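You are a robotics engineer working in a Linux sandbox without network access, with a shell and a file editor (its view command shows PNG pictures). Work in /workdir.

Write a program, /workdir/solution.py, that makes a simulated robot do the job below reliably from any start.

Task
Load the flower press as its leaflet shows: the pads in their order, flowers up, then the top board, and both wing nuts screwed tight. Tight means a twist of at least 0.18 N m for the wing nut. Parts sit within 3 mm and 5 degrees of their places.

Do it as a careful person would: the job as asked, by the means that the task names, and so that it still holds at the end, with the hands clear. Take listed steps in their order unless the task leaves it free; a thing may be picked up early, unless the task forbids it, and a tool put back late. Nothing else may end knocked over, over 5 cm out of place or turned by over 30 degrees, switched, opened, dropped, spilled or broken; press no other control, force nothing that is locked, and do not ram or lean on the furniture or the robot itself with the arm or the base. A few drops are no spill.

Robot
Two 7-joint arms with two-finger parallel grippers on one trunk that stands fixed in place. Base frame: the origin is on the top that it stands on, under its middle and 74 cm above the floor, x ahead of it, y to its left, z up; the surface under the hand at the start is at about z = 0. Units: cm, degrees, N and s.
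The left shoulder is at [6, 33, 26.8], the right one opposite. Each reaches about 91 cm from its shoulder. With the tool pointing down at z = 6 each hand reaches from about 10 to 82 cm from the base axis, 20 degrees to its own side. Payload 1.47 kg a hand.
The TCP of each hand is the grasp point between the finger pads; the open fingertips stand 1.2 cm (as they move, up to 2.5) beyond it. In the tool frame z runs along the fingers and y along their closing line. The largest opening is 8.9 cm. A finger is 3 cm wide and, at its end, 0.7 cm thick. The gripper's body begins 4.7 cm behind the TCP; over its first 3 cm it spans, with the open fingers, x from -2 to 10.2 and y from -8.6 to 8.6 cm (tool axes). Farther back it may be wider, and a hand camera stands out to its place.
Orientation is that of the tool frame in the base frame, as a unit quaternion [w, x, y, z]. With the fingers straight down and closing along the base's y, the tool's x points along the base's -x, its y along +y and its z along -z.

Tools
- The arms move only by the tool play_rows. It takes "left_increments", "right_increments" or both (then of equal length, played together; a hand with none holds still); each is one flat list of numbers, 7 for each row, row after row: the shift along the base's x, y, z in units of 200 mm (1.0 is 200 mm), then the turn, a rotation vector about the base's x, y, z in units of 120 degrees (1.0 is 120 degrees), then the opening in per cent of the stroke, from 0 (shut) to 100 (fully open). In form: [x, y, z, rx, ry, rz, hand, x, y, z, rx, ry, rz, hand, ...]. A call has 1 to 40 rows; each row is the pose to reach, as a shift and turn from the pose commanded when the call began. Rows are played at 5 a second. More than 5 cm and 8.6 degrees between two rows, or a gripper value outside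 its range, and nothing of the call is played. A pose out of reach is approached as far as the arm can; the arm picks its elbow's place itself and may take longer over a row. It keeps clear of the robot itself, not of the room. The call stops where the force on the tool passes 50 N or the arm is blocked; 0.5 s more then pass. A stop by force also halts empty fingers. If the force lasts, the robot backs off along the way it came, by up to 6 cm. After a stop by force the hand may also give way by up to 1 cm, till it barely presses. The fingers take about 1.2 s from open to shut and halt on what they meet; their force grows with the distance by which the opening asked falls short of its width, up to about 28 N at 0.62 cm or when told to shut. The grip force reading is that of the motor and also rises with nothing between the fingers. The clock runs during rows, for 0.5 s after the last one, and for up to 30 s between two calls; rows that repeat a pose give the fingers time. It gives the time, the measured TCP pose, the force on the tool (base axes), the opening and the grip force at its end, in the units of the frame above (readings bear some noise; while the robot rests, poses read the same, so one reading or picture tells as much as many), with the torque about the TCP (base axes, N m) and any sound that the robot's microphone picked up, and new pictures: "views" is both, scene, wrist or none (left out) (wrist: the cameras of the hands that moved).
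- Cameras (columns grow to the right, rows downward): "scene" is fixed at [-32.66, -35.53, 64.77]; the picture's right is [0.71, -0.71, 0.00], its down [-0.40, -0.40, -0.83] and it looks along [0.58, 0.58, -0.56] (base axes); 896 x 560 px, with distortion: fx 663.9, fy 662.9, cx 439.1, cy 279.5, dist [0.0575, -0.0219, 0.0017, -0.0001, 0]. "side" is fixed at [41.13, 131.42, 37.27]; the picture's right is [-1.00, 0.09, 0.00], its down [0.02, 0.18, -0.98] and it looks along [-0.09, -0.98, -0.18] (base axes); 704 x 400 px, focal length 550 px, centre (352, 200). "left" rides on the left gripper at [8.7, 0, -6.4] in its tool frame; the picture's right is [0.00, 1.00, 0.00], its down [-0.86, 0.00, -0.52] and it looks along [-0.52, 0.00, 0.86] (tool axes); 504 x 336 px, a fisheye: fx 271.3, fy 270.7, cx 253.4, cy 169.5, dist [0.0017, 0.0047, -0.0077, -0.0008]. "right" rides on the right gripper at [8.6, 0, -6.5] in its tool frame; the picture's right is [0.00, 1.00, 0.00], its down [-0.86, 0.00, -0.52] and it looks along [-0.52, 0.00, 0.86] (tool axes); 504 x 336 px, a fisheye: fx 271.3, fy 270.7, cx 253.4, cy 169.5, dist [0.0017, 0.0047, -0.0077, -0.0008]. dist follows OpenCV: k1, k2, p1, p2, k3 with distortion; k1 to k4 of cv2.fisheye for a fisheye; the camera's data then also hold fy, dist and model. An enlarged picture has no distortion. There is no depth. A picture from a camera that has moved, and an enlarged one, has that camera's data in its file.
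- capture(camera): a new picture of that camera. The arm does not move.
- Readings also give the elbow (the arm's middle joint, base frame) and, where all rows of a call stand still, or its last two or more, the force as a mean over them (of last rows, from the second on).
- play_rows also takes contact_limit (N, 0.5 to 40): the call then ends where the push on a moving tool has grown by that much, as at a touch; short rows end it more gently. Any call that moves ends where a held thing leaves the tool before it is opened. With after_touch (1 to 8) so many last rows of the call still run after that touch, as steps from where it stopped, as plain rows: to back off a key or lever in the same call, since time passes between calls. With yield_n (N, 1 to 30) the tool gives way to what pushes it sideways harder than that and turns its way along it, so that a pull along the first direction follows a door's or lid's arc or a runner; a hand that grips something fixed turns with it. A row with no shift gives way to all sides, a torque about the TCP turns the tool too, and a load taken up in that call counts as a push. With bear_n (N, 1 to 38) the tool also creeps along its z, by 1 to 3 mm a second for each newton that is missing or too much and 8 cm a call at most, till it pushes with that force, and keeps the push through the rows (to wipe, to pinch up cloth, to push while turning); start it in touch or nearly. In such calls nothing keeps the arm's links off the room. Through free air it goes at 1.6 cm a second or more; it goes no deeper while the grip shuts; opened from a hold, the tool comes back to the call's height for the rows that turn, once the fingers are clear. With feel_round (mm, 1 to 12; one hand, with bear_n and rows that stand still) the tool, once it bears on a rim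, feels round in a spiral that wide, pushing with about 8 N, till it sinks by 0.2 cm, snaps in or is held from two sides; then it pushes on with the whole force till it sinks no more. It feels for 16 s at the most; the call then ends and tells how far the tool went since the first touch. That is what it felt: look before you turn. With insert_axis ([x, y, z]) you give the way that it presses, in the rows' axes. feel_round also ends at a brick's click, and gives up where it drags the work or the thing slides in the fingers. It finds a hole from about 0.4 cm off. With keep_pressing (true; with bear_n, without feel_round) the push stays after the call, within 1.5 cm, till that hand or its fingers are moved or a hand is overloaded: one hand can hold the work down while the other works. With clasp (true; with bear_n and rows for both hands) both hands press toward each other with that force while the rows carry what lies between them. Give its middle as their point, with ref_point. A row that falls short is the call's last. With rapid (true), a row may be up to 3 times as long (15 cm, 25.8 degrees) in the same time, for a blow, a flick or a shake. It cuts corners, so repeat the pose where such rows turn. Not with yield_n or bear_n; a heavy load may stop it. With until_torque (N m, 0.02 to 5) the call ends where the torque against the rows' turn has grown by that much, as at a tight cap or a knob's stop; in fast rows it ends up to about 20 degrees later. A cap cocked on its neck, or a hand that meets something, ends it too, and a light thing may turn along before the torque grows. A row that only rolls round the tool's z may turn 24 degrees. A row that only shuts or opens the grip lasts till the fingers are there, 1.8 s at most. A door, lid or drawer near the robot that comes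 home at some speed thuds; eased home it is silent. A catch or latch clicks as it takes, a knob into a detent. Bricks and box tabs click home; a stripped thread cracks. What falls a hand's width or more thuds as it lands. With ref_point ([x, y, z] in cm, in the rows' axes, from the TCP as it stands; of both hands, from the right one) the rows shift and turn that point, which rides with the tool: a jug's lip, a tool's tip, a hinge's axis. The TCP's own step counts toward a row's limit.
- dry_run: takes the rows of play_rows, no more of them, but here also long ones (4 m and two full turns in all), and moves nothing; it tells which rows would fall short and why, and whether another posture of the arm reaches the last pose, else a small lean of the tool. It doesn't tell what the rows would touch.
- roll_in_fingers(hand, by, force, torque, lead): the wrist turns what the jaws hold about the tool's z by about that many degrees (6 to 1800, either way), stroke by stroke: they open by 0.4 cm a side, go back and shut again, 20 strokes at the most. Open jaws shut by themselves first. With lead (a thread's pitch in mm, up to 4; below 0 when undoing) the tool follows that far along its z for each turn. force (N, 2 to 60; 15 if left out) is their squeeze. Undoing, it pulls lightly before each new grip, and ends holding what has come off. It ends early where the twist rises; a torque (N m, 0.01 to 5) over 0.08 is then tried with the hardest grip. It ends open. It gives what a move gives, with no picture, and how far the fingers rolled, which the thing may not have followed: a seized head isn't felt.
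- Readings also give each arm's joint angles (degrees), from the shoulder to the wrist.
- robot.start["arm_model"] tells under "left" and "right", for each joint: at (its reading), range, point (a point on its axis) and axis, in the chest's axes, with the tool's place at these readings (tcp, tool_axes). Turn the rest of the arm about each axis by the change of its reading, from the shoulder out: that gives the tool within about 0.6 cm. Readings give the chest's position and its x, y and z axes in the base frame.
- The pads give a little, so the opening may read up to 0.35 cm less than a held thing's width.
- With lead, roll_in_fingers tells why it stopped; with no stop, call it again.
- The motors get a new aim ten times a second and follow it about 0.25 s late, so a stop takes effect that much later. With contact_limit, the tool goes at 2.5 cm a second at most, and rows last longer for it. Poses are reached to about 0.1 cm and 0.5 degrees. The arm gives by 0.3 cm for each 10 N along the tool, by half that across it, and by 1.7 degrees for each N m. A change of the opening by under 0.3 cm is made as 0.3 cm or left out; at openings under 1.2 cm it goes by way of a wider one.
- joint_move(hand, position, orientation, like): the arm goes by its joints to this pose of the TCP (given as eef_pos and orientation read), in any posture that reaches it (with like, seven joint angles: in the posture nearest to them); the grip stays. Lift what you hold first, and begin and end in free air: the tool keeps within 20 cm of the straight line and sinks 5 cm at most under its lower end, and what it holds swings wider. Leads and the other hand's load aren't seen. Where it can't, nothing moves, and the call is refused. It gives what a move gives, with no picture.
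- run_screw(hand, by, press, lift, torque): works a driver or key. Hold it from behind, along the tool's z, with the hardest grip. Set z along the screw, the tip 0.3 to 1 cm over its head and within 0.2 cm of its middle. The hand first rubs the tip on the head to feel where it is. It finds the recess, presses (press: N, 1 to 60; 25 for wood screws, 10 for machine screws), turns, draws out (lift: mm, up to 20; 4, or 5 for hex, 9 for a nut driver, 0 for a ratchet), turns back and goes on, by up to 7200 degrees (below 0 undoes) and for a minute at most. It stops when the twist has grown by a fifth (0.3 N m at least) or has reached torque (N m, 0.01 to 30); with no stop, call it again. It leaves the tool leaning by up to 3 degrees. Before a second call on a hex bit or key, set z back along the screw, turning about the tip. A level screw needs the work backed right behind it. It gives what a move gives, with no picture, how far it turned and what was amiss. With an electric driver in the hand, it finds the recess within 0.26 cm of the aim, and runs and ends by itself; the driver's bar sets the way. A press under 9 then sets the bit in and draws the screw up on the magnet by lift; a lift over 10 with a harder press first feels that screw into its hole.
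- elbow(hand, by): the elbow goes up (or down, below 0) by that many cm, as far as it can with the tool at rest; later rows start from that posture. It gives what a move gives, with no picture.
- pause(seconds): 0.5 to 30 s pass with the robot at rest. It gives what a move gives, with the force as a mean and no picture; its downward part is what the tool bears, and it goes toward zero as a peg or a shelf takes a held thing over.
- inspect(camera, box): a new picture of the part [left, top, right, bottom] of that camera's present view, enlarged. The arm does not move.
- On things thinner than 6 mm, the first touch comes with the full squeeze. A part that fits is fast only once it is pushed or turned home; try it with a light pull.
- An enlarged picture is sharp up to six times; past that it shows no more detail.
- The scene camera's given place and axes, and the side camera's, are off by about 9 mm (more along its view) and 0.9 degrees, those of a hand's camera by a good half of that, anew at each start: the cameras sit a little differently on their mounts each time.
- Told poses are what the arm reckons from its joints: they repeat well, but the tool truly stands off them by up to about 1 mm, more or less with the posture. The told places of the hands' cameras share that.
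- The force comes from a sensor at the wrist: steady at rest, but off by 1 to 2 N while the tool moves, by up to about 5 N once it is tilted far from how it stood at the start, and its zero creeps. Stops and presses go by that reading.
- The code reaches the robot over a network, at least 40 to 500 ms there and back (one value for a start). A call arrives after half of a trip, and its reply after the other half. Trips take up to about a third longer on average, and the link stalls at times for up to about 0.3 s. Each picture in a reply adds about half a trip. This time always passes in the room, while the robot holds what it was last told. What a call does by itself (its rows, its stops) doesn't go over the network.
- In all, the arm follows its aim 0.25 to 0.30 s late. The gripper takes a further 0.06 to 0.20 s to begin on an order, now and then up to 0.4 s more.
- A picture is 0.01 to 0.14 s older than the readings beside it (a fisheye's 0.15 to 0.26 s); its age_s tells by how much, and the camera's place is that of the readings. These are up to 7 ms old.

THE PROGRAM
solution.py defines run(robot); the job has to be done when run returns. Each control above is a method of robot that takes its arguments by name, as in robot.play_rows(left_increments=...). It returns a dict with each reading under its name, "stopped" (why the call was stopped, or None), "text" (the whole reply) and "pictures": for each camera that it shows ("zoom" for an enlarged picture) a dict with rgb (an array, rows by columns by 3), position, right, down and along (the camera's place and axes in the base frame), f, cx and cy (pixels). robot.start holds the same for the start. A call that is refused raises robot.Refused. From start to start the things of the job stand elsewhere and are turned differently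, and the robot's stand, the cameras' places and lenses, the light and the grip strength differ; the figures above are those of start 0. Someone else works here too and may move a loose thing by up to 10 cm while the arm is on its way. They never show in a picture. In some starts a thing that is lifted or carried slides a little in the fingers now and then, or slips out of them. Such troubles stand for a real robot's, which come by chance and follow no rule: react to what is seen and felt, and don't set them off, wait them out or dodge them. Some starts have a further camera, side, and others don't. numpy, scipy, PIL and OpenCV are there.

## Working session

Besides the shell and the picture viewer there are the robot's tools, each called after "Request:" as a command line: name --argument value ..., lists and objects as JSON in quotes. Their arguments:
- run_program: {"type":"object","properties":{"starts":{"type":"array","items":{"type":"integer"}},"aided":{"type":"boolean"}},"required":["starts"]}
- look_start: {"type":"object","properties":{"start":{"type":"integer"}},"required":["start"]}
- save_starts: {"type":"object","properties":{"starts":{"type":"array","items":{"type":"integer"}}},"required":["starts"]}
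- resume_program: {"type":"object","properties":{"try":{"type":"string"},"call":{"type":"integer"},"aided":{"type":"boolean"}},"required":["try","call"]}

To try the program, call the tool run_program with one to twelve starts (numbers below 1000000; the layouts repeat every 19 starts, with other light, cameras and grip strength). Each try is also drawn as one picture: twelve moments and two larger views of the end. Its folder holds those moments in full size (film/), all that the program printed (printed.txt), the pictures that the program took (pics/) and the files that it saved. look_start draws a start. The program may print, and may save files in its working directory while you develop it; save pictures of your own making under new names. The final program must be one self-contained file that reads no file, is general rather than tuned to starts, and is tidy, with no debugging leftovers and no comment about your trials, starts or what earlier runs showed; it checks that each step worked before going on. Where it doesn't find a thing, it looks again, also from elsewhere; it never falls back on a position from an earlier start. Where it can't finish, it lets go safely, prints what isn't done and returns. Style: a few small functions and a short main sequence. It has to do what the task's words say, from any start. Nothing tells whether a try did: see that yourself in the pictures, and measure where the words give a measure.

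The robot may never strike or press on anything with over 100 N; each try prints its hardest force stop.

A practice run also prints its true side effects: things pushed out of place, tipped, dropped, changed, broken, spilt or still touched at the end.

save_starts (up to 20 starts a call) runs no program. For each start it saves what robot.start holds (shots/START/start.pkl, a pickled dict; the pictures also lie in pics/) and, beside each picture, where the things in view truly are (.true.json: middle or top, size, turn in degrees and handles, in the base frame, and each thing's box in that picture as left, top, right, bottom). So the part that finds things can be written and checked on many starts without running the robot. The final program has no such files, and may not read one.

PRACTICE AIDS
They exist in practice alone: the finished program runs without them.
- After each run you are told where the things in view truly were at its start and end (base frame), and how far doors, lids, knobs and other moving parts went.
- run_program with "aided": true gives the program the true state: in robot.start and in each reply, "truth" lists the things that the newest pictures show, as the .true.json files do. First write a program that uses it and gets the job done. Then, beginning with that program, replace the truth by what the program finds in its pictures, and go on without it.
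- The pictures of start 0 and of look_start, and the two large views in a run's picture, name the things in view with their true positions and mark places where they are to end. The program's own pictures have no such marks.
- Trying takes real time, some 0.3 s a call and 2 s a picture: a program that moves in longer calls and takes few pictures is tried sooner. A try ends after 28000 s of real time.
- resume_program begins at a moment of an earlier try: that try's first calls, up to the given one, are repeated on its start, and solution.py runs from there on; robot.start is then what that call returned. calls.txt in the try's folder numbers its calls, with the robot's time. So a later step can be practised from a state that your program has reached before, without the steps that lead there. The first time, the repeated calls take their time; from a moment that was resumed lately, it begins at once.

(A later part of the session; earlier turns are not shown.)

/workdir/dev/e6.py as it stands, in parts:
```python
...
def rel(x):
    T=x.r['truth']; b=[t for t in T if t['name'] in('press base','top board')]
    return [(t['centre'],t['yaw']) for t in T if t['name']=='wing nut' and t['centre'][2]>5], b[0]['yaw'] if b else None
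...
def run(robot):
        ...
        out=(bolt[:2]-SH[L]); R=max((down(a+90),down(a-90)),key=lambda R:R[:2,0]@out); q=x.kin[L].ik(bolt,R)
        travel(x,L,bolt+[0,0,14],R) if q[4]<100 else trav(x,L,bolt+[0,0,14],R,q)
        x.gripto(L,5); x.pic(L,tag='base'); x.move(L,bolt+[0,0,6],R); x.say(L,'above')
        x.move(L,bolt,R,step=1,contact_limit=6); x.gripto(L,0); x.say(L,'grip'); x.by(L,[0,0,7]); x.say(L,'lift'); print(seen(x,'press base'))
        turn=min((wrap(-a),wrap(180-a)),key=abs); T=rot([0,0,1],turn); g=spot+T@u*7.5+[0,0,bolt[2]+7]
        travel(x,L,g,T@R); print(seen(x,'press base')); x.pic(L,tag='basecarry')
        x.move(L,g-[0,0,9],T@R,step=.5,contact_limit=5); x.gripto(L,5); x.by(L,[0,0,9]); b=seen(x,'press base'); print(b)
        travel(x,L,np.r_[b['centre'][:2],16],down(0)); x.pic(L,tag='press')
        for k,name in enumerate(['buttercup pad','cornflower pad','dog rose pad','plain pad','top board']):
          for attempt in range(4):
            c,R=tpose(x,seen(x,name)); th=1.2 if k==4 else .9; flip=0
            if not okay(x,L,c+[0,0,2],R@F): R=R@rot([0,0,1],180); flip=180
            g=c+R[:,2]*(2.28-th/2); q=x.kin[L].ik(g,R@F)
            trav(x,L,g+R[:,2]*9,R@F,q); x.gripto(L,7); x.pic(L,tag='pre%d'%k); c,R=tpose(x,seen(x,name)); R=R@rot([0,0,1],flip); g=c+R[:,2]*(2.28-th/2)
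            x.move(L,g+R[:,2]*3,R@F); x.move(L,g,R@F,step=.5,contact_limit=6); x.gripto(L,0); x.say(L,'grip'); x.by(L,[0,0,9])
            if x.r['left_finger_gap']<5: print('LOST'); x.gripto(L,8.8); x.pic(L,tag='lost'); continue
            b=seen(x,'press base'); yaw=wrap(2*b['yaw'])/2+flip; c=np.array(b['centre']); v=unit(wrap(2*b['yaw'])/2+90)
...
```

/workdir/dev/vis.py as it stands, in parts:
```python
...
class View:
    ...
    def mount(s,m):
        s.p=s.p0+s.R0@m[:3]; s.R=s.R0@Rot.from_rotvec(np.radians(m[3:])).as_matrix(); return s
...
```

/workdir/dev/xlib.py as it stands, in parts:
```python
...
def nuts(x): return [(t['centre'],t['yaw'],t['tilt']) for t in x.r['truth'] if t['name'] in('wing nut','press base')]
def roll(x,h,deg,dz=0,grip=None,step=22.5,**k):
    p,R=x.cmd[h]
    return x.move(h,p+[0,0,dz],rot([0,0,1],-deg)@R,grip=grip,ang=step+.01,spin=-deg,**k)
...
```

View /workdir/v/m.png

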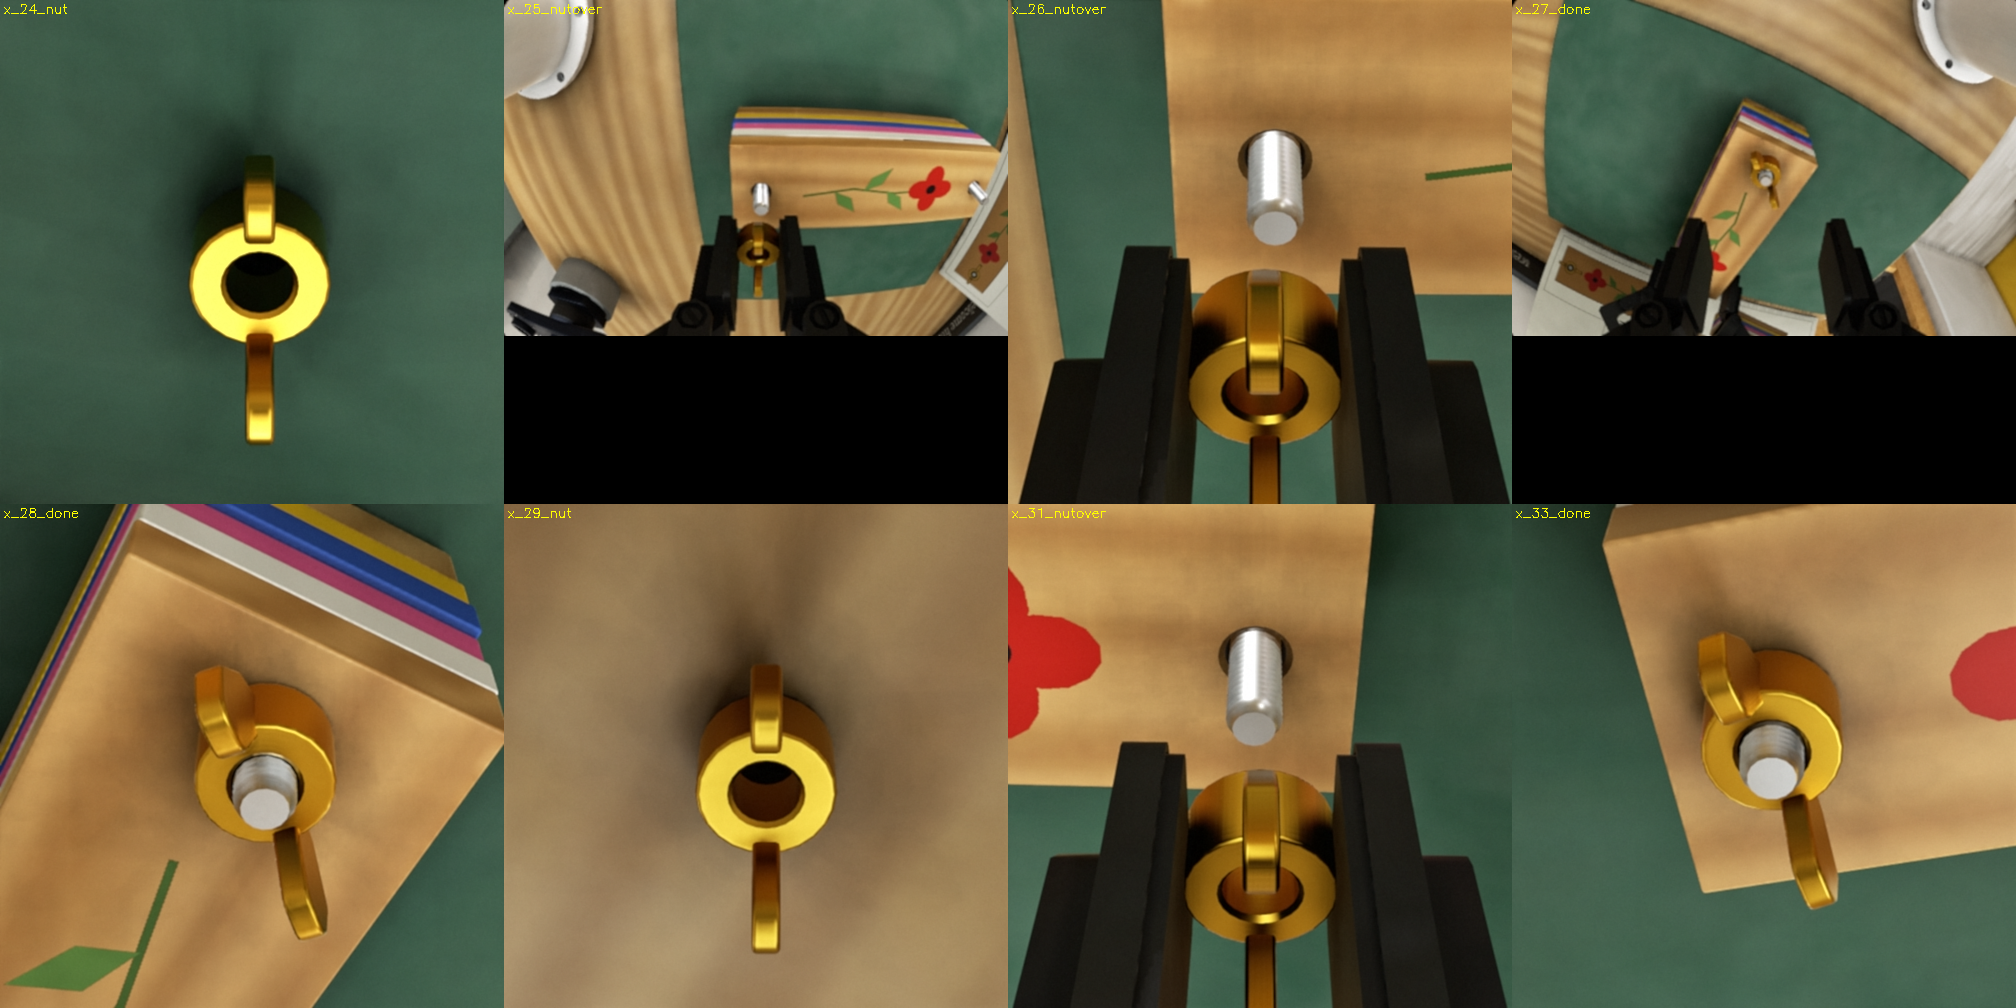

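```bash
cd /workdir && cat > dev/p1_geo.py <<'E'
"""Loads a flower press: four pads in the leaflet's order, the top board, then both wing nuts.

The left hand does the work. The right hand fetches what lies too near the left arm, and holds the
press while a nut is tightened. Units are cm, degrees and N; poses are 4 x 4 matrices.
"""
from collections import namedtuple
from itertools import product

import cv2
import numpy as np
from numpy.linalg import inv, norm
from scipy.spatial.transform import Rotation

LENGTH, WIDTH, HOLE, BOLT_TIP, MAT_HEIGHT = 18.0, 5.6, 7.5, 8.0, 0.8
WHITE, WOOD, GREEN = (225, 225, 220), (205, 155, 95), (60, 100, 78)
Kind = namedtuple("Kind", "thickness body face petal")
KINDS = {
    "press base": Kind(1.6, WOOD, WOOD, WOOD),
    "buttercup pad": Kind(0.9, (225, 195, 35), WHITE, (225, 180, 30)),
    "cornflower pad": Kind(0.9, (55, 100, 190), WHITE, (55, 85, 185)),
    "dog rose pad": Kind(0.9, (220, 95, 160), WHITE, (230, 135, 180)),
    "plain pad": Kind(0.9, WHITE, WHITE, WHITE),
    "top board": Kind(1.2, WOOD, WOOD, (190, 35, 30)),
}
BASE, *ORDER = KINDS


# ---------------------------------------------------------------- geometry

def pose(position=(0, 0, 0), axes=np.eye(3)):
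    T = np.eye(4)
    T[:3, :3], T[:3, 3] = axes, position
    return T


def shift(x=0, y=0, z=0):
    return pose((x, y, z))


def turn(x=0, y=0, z=0):
    return pose(axes=Rotation.from_rotvec([x, y, z], degrees=True).as_matrix())


def twist(T):
    return np.r_[T[:3, 3], Rotation.from_matrix(T[:3, :3]).as_rotvec(degrees=True)]


def carry(T, points):
    return np.asarray(points) @ T[:3, :3].T + T[:3, 3]


def apart(A, B):
    return norm(A[:3, 3] - B[:3, 3])


def heading(vector):
    return np.degrees(np.arctan2(vector[1], vector[0]))


def tilt(T):
    return np.degrees(np.arccos(np.clip(T[2, 2], -1, 1)))


def wrap(angle):
    return (angle + 180) % 360 - 180


def grid(*axes):
    return np.stack(np.meshgrid(*axes, indexing="ij"), -1).astype(float)


def rectangle(length, width):
    return np.array([[1, 1], [-1, 1], [-1, -1], [1, -1]]) * [length / 2, width / 2]


def circle(radius, x=0, corners=24):
    angles = np.linspace(0, 2 * np.pi, corners, endpoint=False)
    return np.c_[x + radius * np.cos(angles), radius * np.sin(angles)]


class Shape:
    """Convex solids, with sample points on their edges and on the lines drawn on them."""

    def __init__(self, spacing):
        self.spacing, self.solids, self.edges = spacing, [], np.zeros((0, 5, 3))

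    def edge(self, a, b, face, other, sharp=True, T=np.eye(4)):
        count = max(1, round(norm(b - a) / self.spacing))
        points = carry(T, a + np.outer((np.arange(count) + 0.5) / count, b - a))
        vectors = np.array([(b - a) / norm(b - a), face, other]) @ T[:3, :3].T
        self.edges = np.r_[self.edges, [[point, *vectors, [sharp] * 3] for point in points]]

    def marking(self, outline, z, up=1):
        corners = np.c_[outline, np.full(len(outline), z)]
        for a, b in zip(corners, np.roll(corners, -1, 0)):
            self.edge(a, b, (0, 0, up), (0, 0, up))
        return self

    def prism(self, outline, low, high, T=np.eye(4), rims=True):
        up = np.array([0, 0, 1.0])
        corners = np.c_[outline, np.zeros(len(outline))]
        sides = np.cross(np.roll(corners, -1, 0) - corners, up)
        sides /= norm(sides, axis=1, keepdims=True)
        for a, b, side, last in zip(corners, np.roll(corners, -1, 0), sides, np.roll(sides, 1, 0)):
            self.edge(a + low * up, a + high * up, side, last, side @ last < 0.1, T)
            for z, face in ((low, -up), (high, up)) if rims else ():
                self.edge(a + z * up, b + z * up, side, face, True, T)
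        normals = np.r_[sides, [up, -up]]
        self.solids.append(np.c_[normals, np.r_[-(sides * corners).sum(1), -high, low]] @ inv(T))
        return self

    def hides(self, eye, points):
        """Which points lie behind the shape, seen from the eye; all in the shape's frame."""
        hidden = np.zeros(len(points), bool)
        for planes in self.solids:
            rate = (points - eye) @ planes[:, :3].T
            at = -(planes[:, :3] @ eye + planes[:, 3] + 0.02) / np.where(rate == 0, 1e-9, rate)
            enter, leave = np.where(rate < 0, at, 0).max(1), np.where(rate >= 0, at, 1).min(1)
            hidden |= enter < np.minimum(leave, 1)
        return hidden

    def outline(self, T, eye):
        """The points and directions of the edges that show from the eye, in the shape's frame."""
        eye = carry(inv(T), eye)
        points, directions, face, other, sharp = self.edges.transpose(1, 0, 2)
        first, second = (((eye - points) * normal).sum(1) > 0 for normal in (face, other))
        shown = (first != second) | (first & (sharp[:, 0] > 0))
        shown[shown] = ~self.hides(eye, points[shown])
        return points[shown], directions[shown]


def slab_shape(name):
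    """Origin in the middle of the underside, x toward the flower's head."""
    return press_shape([name])


def press_shape(layers):
    shape, top = Shape(0.6), 0
    for name in layers:
        shape.prism(rectangle(LENGTH, WIDTH), top, top + KINDS[name].thickness)
        top += KINDS[name].thickness
    if KINDS[layers[-1]].body != KINDS[layers[-1]].face:
        shape.marking(rectangle(12.2, 5.0), top)
    for x in (-HOLE, HOLE):
        if layers[0] == BASE:
            shape.prism(circle(0.4, x), top, BOLT_TIP - 0.3, rims=False).marking(circle(0.3, x, 12), BOLT_TIP)
        else:
            shape.marking(circle(0.52, x, 12), top)
    return shape


def nut_shape():
    """Origin in the middle of the underside, x along the wings."""
    shape = Shape(0.2).prism(circle(0.9), 0, 1.1).marking(circle(0.48), 1.1).marking(circle(0.48), 0, -1)
    wing = np.array([[0.6, 0.3], [0.9, 0.3], [1.95, 1.5], [1.95, 2.0], [1.7, 2.2], [1.2, 2.2], [0.6, 1.2]])
    for side in (0, 180):
        shape.prism(wing, -0.18, 0.18, turn(z=side) @ turn(x=90))
    return shape


def finger_reach(gap):
    """How far the fingertips stand beyond the TCP."""
    return np.sqrt(30.25 - (gap / 2 - 0.87) ** 2) - 2.99


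def finger_shape(gap):
    shape = Shape(9)
    for side in (-1, 1):
        for thickness, end in ((1.0, finger_reach(gap) + 0.1), (2.6, finger_reach(gap) - 2.4)):
            shape.prism(rectangle(3.3, thickness) + [0, side * (gap + thickness - 0.1) / 2], -6, end, rims=False)
    return shape


class Part:
    def __init__(self, name, shape, T):
        self.name, self.shape, self.pose = name, shape, T

E
cat > dev/p2_see.py <<'E'

# ---------------------------------------------------------------- seeing

LOOSE = np.array([2, 2, 1, 10, 10, 10])
MOUNT = np.array([0.3, 0.3, 0.3, 0.5, 0.5, 0.5])
Match = namedtuple("Match", "view part points pixels normals weights")


class View:
    """A picture of a hand camera. The mount is that camera's measured offset, in the tool's axes."""

    def __init__(self, picture, tool, gap, mount):
        self.lens, self.tool, self.mount, self.fingers = picture, tool, mount, finger_shape(gap)
        self.image = cv2.GaussianBlur(np.float32(picture["rgb"]), (0, 0), 0.7)
        axes = Rotation.from_matrix(np.array([picture[k] for k in ("right", "down", "along")]).T)
        self.told = inv(tool) @ pose(picture["position"], axes.as_matrix())

    @property
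    def eye(self):
        return carry(self.tool, self.told[:3, 3] + self.mount[:3])

    def project(self, points):
        lens = self.lens
        local = (points - self.eye) @ (self.tool @ turn(*self.mount[3:]) @ self.told)[:3, :3]
        scale = 1 / np.maximum(local[..., 2], 1e-3)
        if lens.get("model") == "fisheye":
            off = norm(local[..., :2], axis=-1) + 1e-9
            angle = np.arctan2(off, local[..., 2])
            scale = angle * np.polyval([*lens["dist"][::-1], 1], np.minimum(angle, 1.2) ** 2) / off
        return local[..., :2] * scale[..., None] * [lens["f"], lens.get("fy", lens["f"])] + [lens["cx"], lens["cy"]]

    def shows(self, points, parts=()):
        pixels = self.project(points)
        shown = ((pixels > 3) & (pixels < np.array(self.image.shape[1::-1]) - 4)).all(-1)
        for shape, T in [(self.fingers, self.tool)] + [(part.shape, part.pose) for part in parts]:
            shown[shown] = ~shape.hides(carry(inv(T), self.eye), carry(inv(T), points[shown]))
        return shown

    def sample(self, pixels):
        return cv2.remap(self.image, np.float32(pixels), None, cv2.INTER_LINEAR, borderMode=cv2.BORDER_REPLICATE)

    def onto(self, points, z):
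        """Where the lines of sight through the points meet the level z."""
        rays = points - self.eye
        return self.eye + rays * (z - self.eye[2]) / rays[..., 2:]


def match(view, part, reach, others=()):
    """Looks for a step in colour across each edge of the part, within reach (cm) of where it should be."""
    points, directions = part.shape.outline(part.pose, view.eye)
    shown = view.shows(carry(part.pose, points), [other for other in others if other is not part])
    points, directions = points[shown], directions[shown]
    if len(points) < 8:
        return Match(view, part, points[:0], np.zeros((0, 2)), np.zeros((0, 2)), np.zeros(0))
    pixels = view.project(carry(part.pose, points))
    along = view.project(carry(part.pose, points + 0.01 * directions)) - pixels
    along /= norm(along, axis=1, keepdims=True) + 1e-12
    normals = along[:, ::-1] * [1, -1]
    reach = max(1.5, reach * view.lens["f"] / norm(part.pose[:3, 3] - view.eye))
    steps = np.arange(-round(reach) * 2 - 4, round(reach) * 2 + 5) / 2
    lines = pixels[:, None] + steps[:, None] * normals[:, None]
    profile = sum(view.sample(lines + k * along[:, None]) for k in (-1, 0, 1)) / 3
    slope = norm(profile[:, 2:] - profile[:, :-2], axis=2)
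    left, middle, right = slope[:, :-2], slope[:, 1:-1], slope[:, 2:]
    peaks = np.sqrt(middle) * (middle > left) * (middle >= right) * np.exp(-(steps[2:-2] / reach) ** 2)
    best = np.arange(len(points)), peaks.argmax(1)
    fine = (right - left)[best] / np.maximum((2 * middle - left - right)[best], 1e-6) / 4
    found = pixels + (steps[2:-2][best[1]] + np.clip(fine, -0.25, 0.25))[:, None] * normals
    return Match(view, part, points, found, normals, np.clip(middle[best] / 8 - 0.3, 0, 1) * (peaks[best] > 0))


def misses(m):
    return ((m.pixels - m.view.project(carry(m.part.pose, m.points))) * m.normals).sum(1)


def solve(matches, priors, spread, tolerance, mount=None):
    """Moves the parts, and the camera's mount if it is given, so that their edges meet the matches."""
    slots = {part: slice(6 * i, 6 * i + 6) for i, part in enumerate(priors)}
    stiffness = 1 / np.r_[np.tile(spread, len(priors)), MOUNT if mount is not None else MOUNT * 1e-6] ** 2
    for _ in range(4):
        offsets = [twist(inv(prior) @ part.pose) for part, prior in priors.items()]
        H, g = np.diag(stiffness), -stiffness * np.r_[np.ravel(offsets), np.zeros(6) if mount is None else mount]
        for m in matches:
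            world, error = carry(m.part.pose, m.points), misses(m)
            moved = m.view.project(world[:, None] + 0.01 * np.eye(3)) - m.view.project(world)[:, None]
            rate = 100 * (moved * m.normals[:, None]).sum(2)
            J = np.zeros((len(error), len(g)))
            for slot, T, origin, sign in ((slots.get(m.part), m.part.pose, m.part.pose[:3, 3], 1),
                                          (slice(-6, None), m.view.tool, m.view.eye, -1)):
                if slot:
                    J[:, slot] = sign * np.c_[rate @ T[:3, :3], np.radians(np.cross(world - origin, rate)) @ T[:3, :3]]
            scale = np.maximum(0.6, tolerance * norm(rate, axis=1))
            weights = m.weights / (1 + (error / scale) ** 2) ** 2 / scale ** 2 / 4
            H, g = H + J.T @ (weights[:, None] * J), g + J.T @ (weights * error)
        step = np.linalg.solve(H, g)
        for part, slot in slots.items():
            part.pose = part.pose @ pose(step[slot][:3]) @ turn(*step[slot][3:])
        if mount is not None:
            mount += step[-6:]


def fit(parts, views, reach=0.6, spread=LOOSE, others=(), mount=None):
    """Fits the parts to the views and returns the share of their edges that was found."""
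    priors = {part: part.pose for part in parts}
    for near in reach * np.array([1, 0.7, 0.45, 0.25, 0.12]):
        matches = [match(view, part, near, [*parts, *others]) for view in views for part in parts]
        solve(matches, priors, spread, near / 2, mount)
    found = np.concatenate([m.weights * (abs(misses(m)) < max(1, m.view.lens["f"] / 500)) for m in matches])
    return found.sum() / max(len(found), 40)


def search(view, shape, poses, radius, cell, keep):
    """Slides the shape, in each of the poses, over the view as seen from above; returns the best places."""
    centre, span = poses[0][:3, 3], round(radius / cell)
    margin = round(norm(shape.edges[:, 0], axis=1).max() * 1.6 / cell)
    axis = np.arange(-span - margin, span + margin + 1) * cell
    floor = centre + grid(axis, axis, [0])[:, :, 0]
    image, shown = view.sample(view.project(floor)), view.shows(floor)
    dx, dy = (cv2.Sobel(image, -1, *order) / 8 for order in ((0, 1), (1, 0)))
    responses = []
    for angle in np.radians(np.arange(0, 180, 15)):
        across = norm(dy * np.cos(angle) - dx * np.sin(angle), axis=2)
        along = norm(dx * np.cos(angle) + dy * np.sin(angle), axis=2)
        sharp = np.clip((across - 2 * along - 1) / 8, 0, 1)
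        sharp = cv2.GaussianBlur(cv2.dilate(np.float32(sharp), np.ones((3, 3))), (0, 0), 0.7)
        responses.append(np.where(shown, sharp, np.float32(0.35)))
    found = []
    for T in poses:
        points, directions = shape.outline(T, view.eye)
        a, b = (view.onto(carry(T, points + k * directions), centre[2])[:, :2] for k in (0, 0.01))
        cells = np.clip(np.round((a - centre[:2]) / cell).astype(int) + margin, 0, 2 * margin)
        bins = np.round(heading((b - a).T) / 15).astype(int) % 12
        score = sum(responses[k][i:i + 2 * span + 1, j:j + 2 * span + 1] for k, (i, j) in zip(bins, cells)) / len(a)
        for i, j in np.argwhere((score == cv2.dilate(score, np.ones((15, 15)))) & (score > 0.4)):
            found.append((score[i, j], shift((i - span) * cell, (j - span) * cell) @ T))
    return sorted(found, key=lambda item: -item[0])[:keep]

E
cat > dev/off.py <<'E'
import pickle,sys,time,glob,os
exec(open('/workdir/dev/p1_geo.py').read()+open('/workdir/dev/p2_see.py').read())
np.set_printoptions(precision=2,suppress=True,linewidth=200)
def tool_of(e):
    r=e['read']; h=e['cam']; q=r[h+'_orientation']
    return pose(r[h+'_eef_pos'],Rotation.from_quat(q[1:]+q[:1]).as_matrix())
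def load(run,mounts=None):
    log=pickle.load(open(f'/workdir/runs/{run}/log.pkl','rb')); mounts=mounts or {'left':np.zeros(6),'right':np.zeros(6)}; out=[]
    for e in log:
        if e['cam'] not in mounts: continue
        v=View(e['pic'],tool_of(e),e['read'][e['cam']+'_finger_gap'],mounts[e['cam']]); v.tag=e['tag']; v.truth=e.get('truth'); v.cam=e['cam']; out.append(v)
    return out,mounts
def draw(v,parts,k=2):
    im=cv2.resize(np.uint8(v.lens['rgb'])[...,::-1],None,fx=k,fy=k,interpolation=cv2.INTER_CUBIC)
    for p in parts:
        P,_=p.shape.outline(p.pose,v.eye); W=carry(p.pose,P); W=W[v.shows(W,[o for o in parts if o is not p])]
        for u in v.project(W): cv2.circle(im,(int(round(((u[0]+.5)*k-.5)*8)),int(round(((u[1]+.5)*k-.5)*8))),8,(255,0,255),-1,cv2.LINE_AA,3)
    return im
def mont(ims,cols,path='/workdir/v/m.png'):
    h=max(i.shape[0] for i in ims); w=max(i.shape[1] for i in ims); rows=-(-len(ims)//cols); M=np.zeros((rows*h,cols*w,3),np.uint8)
    for k,i in enumerate(ims): M[k//cols*h:k//cols*h+i.shape[0],k%cols*w:k%cols*w+i.shape[1]]=i
    cv2.imwrite(path,M)
E
cat > dev/t3.py <<'E'
exec(open('/workdir/dev/off.py').read())
R=Shape(1.0).marking(rectangle(LENGTH,WIDTH),0)
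for x in(-9,9): R.edge(np.array([x,-2.8,0]),np.array([x,2.8,0.]),(0,0,1),(0,0,1))
for run in sys.argv[1:]:
    V,m=load(run)
    for v in [v for v in V if v.tag=='L']:
        t=time.time(); c=v.onto(carry(v.tool,[8,0,0]),1.6)
        F=search(v,R,[pose(c)@turn(z=a) for a in range(0,180,3)],22,.2,400); K=[]
        for s,T in F:
            if all(apart(T,U)>4 for _,U in K): K.append((s,T))
        out=[]
        for s,T in K[:8]:
            tr=min([t for t in v.truth if 'pad' in t['name'] or t['name'] in('top board','press base')],key=lambda t:norm(np.array(t['centre'][:2])-T[:2,3]))
            d=norm(np.array(tr['centre'][:2])-T[:2,3]); out.append('%.2f:%s'%(s,tr['name'][:4]+'%.1f'%d if d<2 else '-'))
        print(run,'%.1fs'%(time.time()-t),*out)
E
python3 dev/t3.py 009_start13 009_start0 009_start2 009_start5 008_start18 008_start4
```

```text
009_start13 0.3s 1.00:corn0.1 1.00:plai0.3 1.00:dog 0.7 0.72:- 0.71:- 0.70:- 0.70:- 0.66:-
009_start13 0.2s 1.00:plai0.1 1.00:butt0.1 1.00:dog 0.1 0.99:top 0.5 0.89:pres0.2 0.82:corn0.9 0.74:- 0.72:-
009_start13 0.2s 1.00:top 0.4 0.75:- 0.74:- 0.71:- 0.71:- 0.70:- 0.67:- 0.66:-
009_start13 0.2s 0.89:pres0.2 0.81:- 0.72:- 0.72:plai0.9 0.71:- 0.70:top 0.9 0.69:- 0.68:-
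009_start13 0.2s 0.98:top 0.2 0.74:- 0.72:- 0.70:- 0.67:- 0.66:- 0.64:- 0.63:-
009_start0 0.2s 1.00:corn1.0 1.00:plai1.0 0.73:- 0.73:- 0.72:- 0.71:- 0.70:- 0.67:-
009_start0 0.2s 1.00:butt0.9 1.00:plai0.9 1.00:dog 0.9 1.00:corn1.0 0.99:pres0.9 0.74:- 0.72:- 0.71:-
009_start0 0.2s 1.00:butt1.1 1.00:top 0.8 0.72:- 0.71:- 0.71:- 0.68:- 0.68:- 0.66:-
009_start0 0.2s 1.00:plai0.8 1.00:dog 0.8 1.00:corn1.0 0.99:pres0.5 0.86:butt1.0 0.86:top 1.9 0.72:- 0.71:-
009_start0 0.2s 0.99:top 0.6 0.93:butt1.1 0.77:- 0.77:- 0.74:- 0.72:- 0.71:- 0.69:-
009_start2 0.2s 1.00:corn0.8 1.00:plai0.9 0.72:- 0.72:- 0.70:- 0.70:- 0.69:- 0.68:-
009_start2 0.2s 1.00:butt0.8 1.00:corn0.6 1.00:dog 0.8 1.00:plai0.8 0.73:- 0.73:- 0.72:- 0.72:-
009_start2 0.2s 1.00:butt0.6 0.99:top 0.6 0.74:- 0.72:- 0.72:- 0.71:- 0.69:- 0.69:-
009_start2 0.2s 1.00:plai0.4 1.00:corn0.6 1.00:dog 0.4 0.97:butt0.4 0.87:pres0.9 0.71:- 0.70:- 0.70:-
009_start2 0.2s 0.99:top 0.4 0.90:butt0.9 0.74:- 0.74:- 0.73:- 0.71:- 0.70:- 0.69:-
009_start5 0.2s 1.00:corn0.5 1.00:plai0.9 0.73:- 0.71:- 0.69:- 0.69:- 0.68:- 0.63:-
009_start5 0.2s 1.00:corn0.1 1.00:plai0.1 1.00:butt0.5 0.96:top 1.1 0.73:- 0.71:- 0.70:- 0.70:-
009_start5 0.2s 1.00:butt0.1 0.98:top 0.2 0.70:- 0.69:- 0.69:- 0.64:- 0.63:- 0.63:-
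009_start5 0.2s 1.00:plai0.5 0.98:top 0.4 0.97:corn0.6 0.91:butt0.2 0.83:dog 0.6 0.71:- 0.69:- 0.65:-
009_start5 0.2s 0.97:top 0.2 0.93:pres0.7 0.75:- 0.75:- 0.74:- 0.72:- 0.70:- 0.67:-
008_start18 0.2s 1.00:corn0.3 0.99:plai0.5 0.85:pres0.9 0.79:dog 0.3 0.74:- 0.73:- 0.71:- 0.71:-
008_start18 0.2s 1.00:dog 0.3 0.99:corn0.1 0.99:plai0.2 0.75:- 0.74:- 0.72:- 0.71:- 0.69:-
008_start18 0.2s 0.98:top 0.3 0.94:plai0.6 0.89:pres1.6 0.88:- 0.80:butt0.4 0.76:- 0.68:- 0.67:-
008_start18 0.2s 0.99:butt0.1 0.99:top 0.2 0.68:- 0.67:- 0.64:- 0.62:- 0.61:- 0.59:-
008_start18 0.2s 0.99:butt0.4 0.85:- 0.77:- 0.72:top 0.3 0.70:- 0.69:- 0.69:- 0.69:-
008_start4 0.2s 1.00:dog 0.2 1.00:plai0.1 0.96:corn0.3 0.78:- 0.77:- 0.75:- 0.72:- 0.72:-
008_start4 0.2s 1.00:plai0.2 1.00:butt0.5 1.00:dog 0.1 1.00:corn0.3 0.73:- 0.72:- 0.72:- 0.70:-
008_start4 0.2s 0.83:dog 0.3 0.79:pres0.2 0.78:top 0.4 0.78:butt0.1 0.69:- 0.68:- 0.68:- 0.65:-
008_start4 0.2s 1.00:top 0.1 0.71:- 0.69:- 0.67:- 0.66:- 0.61:- 0.60:- 0.59:-
008_start4 0.2s 1.00:top 0.2 0.91:butt0.2 0.79:pres0.0 0.72:- 0.70:- 0.69:- 0.68:- 0.67:-
```

```bash
cd /workdir && cat > dev/p3_find.py <<'E'

FLOOR = grid(np.arange(4, 52, 0.2), np.arange(-34, 62, 0.2), [MAT_HEIGHT])[:, :, 0]
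FACE = Shape(1.0).marking(rectangle(LENGTH, WIDTH), 0).marking(rectangle(LENGTH, WIDTH)[[1, 2]], 0).marking(
    rectangle(LENGTH, WIDTH)[[3, 0]], 0)
SHAPES = {name: slab_shape(name) for name in KINDS}
NUT = nut_shape()


def identify(view, face, others=()):
    """Tells by its colours which slab has its upper face at this pose: (misfit, name, pose)."""
    spots = (grid([-8.4, -6.7, 6.7, 8.4], [-2, -1.3, 1.3, 2]), grid([-5.5, -3, -1, 1], [-2.2, 2.2]),
             circle(0.85, 3.8), circle(0.85, -3.8) * [1, 2.2])
    options = []
    for T in (face, face @ turn(z=180)):
        colours = []
        for spot in spots:
            points = carry(T, np.c_[spot.reshape(-1, 2), np.full(spot.size // 2, 0.05)])
            shown = view.shows(points, others)
            colours.append(np.median(view.sample(view.project(points)[None])[0][shown], 0) if shown.any() else [1] * 3)
        for name, kind in KINDS.items():
            ratio = np.log((np.array(colours) + 30) / (np.array([kind.body, kind.face, kind.petal, kind.face]) + 30))
            options.append((ratio.std(), name, T @ shift(z=-kind.thickness)))
    return min(options, key=lambda option: option[0])


def find_slabs(view, level=1.6):
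    """The slabs that lie about flat with their faces near this level, as (merit, part)."""
    centre = pose(view.onto(carry(view.tool, [7, 0, 0]), level))
    places, found = [], []
    for score, T in search(view, FACE, [centre @ turn(z=a) for a in range(0, 180, 3)], 28, 0.2, 300):
        if score > 0.76 and all(apart(T, other) > 4 for other in places):
            places.append(T)
            misfit, name, T = identify(view, T)
            part = Part(name, SHAPES[name], T)
            share = fit([part], [view], 0.5)
            found.append((share * score - misfit, part, score, share, misfit))
    return found
E
cat > dev/t4.py <<'E'
exec(open('/workdir/dev/off.py').read()); exec(open('/workdir/dev/p3_find.py').read())
for run in sys.argv[1:]:
    V,m=load(run); ims=[]
    for v in [v for v in V if v.tag=='L']:
        t=time.time(); F=find_slabs(v); out=[]
        for mer,p,sc,sh,mf in F:
            tr=[t for t in v.truth if t['name']==p.name]
            d=norm(np.array(tr[0]['centre'][:2])-p.pose[:2,3]) if tr else 99
            out.append('%s%s d%.1f y%.0f s%.2f f%.2f m%.2f|'%('' if d<2 else '***',p.name[:4],d,wrap(heading(p.pose[:,0])-tr[0]['yaw']) if tr else 0,sc,sh,mf))
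        print(run[4:],'%.1fs'%(time.time()-t),*out); ims.append(draw(v,[f[1] for f in F]))
mont(ims[1:5],2)
E
python3 dev/t4.py 009_start13 009_start0 009_start5 008_start18 008_start4 009_start2
```

```text
start13 0.4s corn d0.3 y-0 s1.00 f0.60 m0.07| plai d0.4 y0 s1.00 f0.73 m0.01| dog  d0.4 y0 s1.00 f0.63 m0.04| ***plai d9.2 y-96 s0.77 f0.24 m0.34|
start13 0.5s dog  d0.2 y-1 s1.00 f0.74 m0.06| butt d0.3 y-1 s1.00 f0.74 m0.06| plai d0.3 y-0 s1.00 f0.72 m0.01| corn d0.2 y-0 s1.00 f0.77 m0.11| top  d0.4 y-0 s0.98 f0.73 m0.03| pres d0.3 y0 s0.91 f0.65 m0.04| ***pres d25.5 y164 s0.78 f0.42 m0.26| ***pres d25.8 y165 s0.76 f0.39 m0.29|
start13 0.4s butt d0.2 y-0 s1.00 f0.67 m0.07| top  d0.1 y-1 s1.00 f0.73 m0.07| pres d0.2 y180 s0.79 f0.93 m0.06| ***pres d26.0 y166 s0.79 f0.40 m0.22|
start13 0.4s dog  d0.3 y-0 s1.00 f0.73 m0.04| plai d0.4 y-1 s1.00 f0.67 m0.01| butt d0.2 y-0 s0.94 f0.69 m0.06| corn d0.2 y179 s0.89 f0.89 m0.66| top  d1.0 y-2 s0.88 f0.57 m0.07| pres d0.1 y0 s0.86 f0.92 m0.05|
start13 0.4s top  d0.5 y-1 s0.98 f0.86 m0.06| pres d0.1 y180 s0.79 f0.93 m0.07| ***top  d10.1 y-2 s0.78 f0.73 m0.73|
start0 0.4s plai d1.0 y180 s1.00 f0.73 m0.01| dog  d1.0 y-0 s1.00 f0.77 m0.05| corn d1.1 y-0 s1.00 f0.68 m0.09| ***plai d9.6 y87 s0.77 f0.44 m0.38|
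start0 0.4s plai d0.9 y-1 s1.00 f0.93 m0.01| butt d1.0 y-0 s1.00 f0.77 m0.07| dog  d1.0 y-0 s1.00 f0.85 m0.06| corn d1.0 y0 s1.00 f0.80 m0.10| pres d0.9 y-0 s0.99 f0.79 m0.07| top  d1.0 y-0 s0.96 f0.84 m0.04| ***pres d23.0 y179 s0.76 f0.34 m0.28|
start0 0.4s butt d1.0 y0 s1.00 f0.70 m0.09| top  d1.0 y-0 s1.00 f0.80 m0.04| ***plai d10.9 y-2 s0.89 f0.54 m0.20| ***pres d23.0 y180 s0.76 f0.40 m0.25|
start0 0.4s plai d0.6 y-0 s1.00 f0.97 m0.02| dog  d0.5 y-0 s1.00 f0.77 m0.05| corn d0.6 y0 s1.00 f0.82 m0.09| pres d0.7 y180 s0.99 f0.99 m0.08| top  d1.5 y-0 s0.88 f0.76 m0.05| butt d0.6 y-0 s0.83 f0.68 m0.06| ***corn d8.3 y90 s0.76 f0.43 m0.16|
start0 0.4s top  d0.7 y-1 s0.98 f0.89 m0.04| pres d0.5 y-0 s0.97 f0.81 m0.08| butt d0.7 y1 s0.92 f0.61 m0.07| ***dog  d3.1 y-179 s0.90 f0.54 m0.13|
start5 0.4s corn d0.6 y0 s1.00 f0.60 m0.11| plai d0.3 y0 s0.99 f0.71 m0.02| ***plai d8.3 y90 s0.76 f0.42 m0.22|
start5 0.4s corn d0.3 y0 s1.00 f0.78 m0.13| plai d0.2 y0 s1.00 f0.91 m0.02| butt d0.7 y1 s1.00 f0.73 m0.09| dog  d0.4 y-1 s0.99 f0.64 m0.08| top  d0.5 y1 s0.95 f0.95 m0.08|
start5 0.4s butt d0.3 y0 s1.00 f0.70 m0.12| ***pres d20.6 y-105 s0.98 f0.57 m0.12| pres d0.8 y178 s0.94 f0.50 m0.09|
start5 0.4s plai d0.4 y180 s1.00 f0.91 m0.02| top  d0.3 y1 s0.98 f0.90 m0.07| corn d0.3 y-1 s0.98 f0.76 m0.11| butt d0.3 y1 s0.89 f0.74 m0.09| dog  d0.2 y-0 s0.80 f0.75 m0.09|
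start5 0.4s top  d0.2 y0 s0.98 f0.95 m0.08| butt d0.2 y0 s0.97 f0.59 m0.10| pres d0.3 y0 s0.92 f0.78 m0.10|
start18 0.5s corn d0.4 y-0 s0.99 f0.72 m0.08| plai d0.2 y179 s0.99 f0.74 m0.01| dog  d0.3 y-0 s0.99 f0.76 m0.05| butt d0.3 y-0 s0.99 f0.86 m0.07| pres d0.8 y180 s0.88 f0.72 m0.04| ***pres d38.5 y-15 s0.82 f0.54 m0.24| ***pres d35.3 y-22 s0.78 f0.45 m0.29| ***corn d9.2 y92 s0.77 f0.34 m0.25| ***pres d22.6 y178 s0.77 f0.39 m0.27|
start18 0.4s dog  d0.2 y-0 s0.99 f0.63 m0.05| butt d0.2 y-1 s0.99 f0.70 m0.06| corn d0.1 y-0 s0.99 f0.67 m0.08| plai d0.1 y179 s0.99 f0.93 m0.01| ***plai d9.4 y85 s0.78 f0.34 m0.37| pres d1.2 y1 s0.78 f0.77 m0.05| ***pres d22.5 y-1 s0.77 f0.34 m0.37|
start18 0.4s top  d0.2 y0 s0.97 f0.97 m0.05| plai d0.2 y180 s0.92 f0.78 m0.01| corn d0.3 y-0 s0.91 f0.79 m0.11| ***dog  d3.3 y180 s0.90 f0.46 m0.13| pres d0.5 y179 s0.88 f0.81 m0.04| butt d0.1 y-0 s0.78 f0.93 m0.09|
start18 0.4s butt d0.2 y-1 s1.00 f0.74 m0.08| top  d0.2 y0 s0.99 f0.94 m0.06| ***pres d22.4 y180 s0.77 f0.48 m0.22|
start18 0.4s butt d0.5 y-1 s0.99 f0.79 m0.05| plai d0.4 y179 s0.94 f0.88 m0.01| ***dog  d2.7 y179 s0.87 f0.54 m0.13| pres d1.2 y-2 s0.80 f0.58 m0.07| ***plai d9.6 y179 s0.77 f0.79 m0.16|
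start4 0.5s dog  d0.2 y1 s1.00 f0.61 m0.04| plai d0.1 y-179 s1.00 f0.69 m0.01| butt d0.4 y1 s1.00 f0.64 m0.06| corn d0.0 y1 s0.98 f0.68 m0.07| ***pres d41.2 y-12 s0.84 f0.50 m0.22| ***plai d17.5 y-2 s0.80 f0.45 m0.22| pres d1.1 y1 s0.79 f0.69 m0.04| ***plai d15.4 y88 s0.78 f0.39 m0.26| ***pres d27.1 y-178 s0.77 f0.35 m0.27| ***corn d9.0 y93 s0.76 f0.33 m0.20|
start4 0.4s plai d0.2 y1 s1.00 f0.89 m0.01| butt d0.4 y1 s1.00 f0.57 m0.06| dog  d0.3 y0 s1.00 f0.68 m0.04| corn d0.2 y1 s1.00 f0.59 m0.08| top  d0.4 y1 s0.93 f0.93 m0.07| ***pres d27.5 y3 s0.76 f0.36 m0.32|
start4 0.4s plai d0.3 y2 s0.97 f0.76 m0.01| pres d0.3 y4 s0.80 f0.59 m0.05| dog  d0.5 y2 s0.80 f0.68 m0.05| butt d0.7 y1 s0.76 f0.66 m0.11| top  d0.3 y1 s0.76 f0.94 m0.11|
start4 0.4s butt d0.2 y1 s1.00 f0.76 m0.10| ***pres d20.9 y-88 s1.00 f0.53 m0.11| ***pres d25.9 y-175 s0.78 f0.43 m0.18|
start4 0.4s top  d0.1 y1 s1.00 f0.96 m0.06| ***plai d18.1 y-179 s0.91 f0.62 m0.22| dog  d0.2 y2 s0.80 f0.72 m0.04| pres d0.2 y1 s0.79 f0.87 m0.07|
start2 0.4s dog  d0.6 y0 s1.00 f0.78 m0.08| plai d0.7 y-179 s1.00 f0.80 m0.02| corn d0.5 y1 s1.00 f0.74 m0.09| ***corn d8.6 y93 s0.76 f0.41 m0.19|
start2 0.5s corn d0.8 y1 s1.00 f0.82 m0.11| butt d0.5 y1 s1.00 f0.79 m0.10| dog  d0.7 y1 s1.00 f0.75 m0.08| plai d1.0 y-180 s1.00 f0.93 m0.02| pres d0.5 y-0 s0.88 f0.73 m0.13| ***pres d36.4 y56 s0.79 f0.33 m0.13| ***pres d27.2 y122 s0.77 f0.38 m0.27| ***pres d31.1 y-51 s0.76 f0.36 m0.33| ***corn d8.4 y92 s0.76 f0.43 m0.16|
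start2 0.4s butt d0.7 y1 s1.00 f0.74 m0.12| top  d0.7 y1 s0.99 f1.00 m0.08| ***plai d12.1 y-180 s0.78 f0.60 m0.23|
start2 0.4s dog  d0.5 y1 s1.00 f0.75 m0.07| corn d0.4 y1 s1.00 f0.85 m0.10| plai d0.4 y0 s0.99 f0.93 m0.02| butt d0.6 y1 s0.96 f0.71 m0.10| ***plai d22.6 y148 s0.86 f0.95 m0.11| ***corn d9.2 y91 s0.77 f0.45 m0.16|
start2 0.4s top  d0.6 y0 s1.00 f0.91 m0.08| butt d0.5 y1 s0.97 f0.71 m0.10| dog  d0.4 y1 s0.85 f0.80 m0.08|
```

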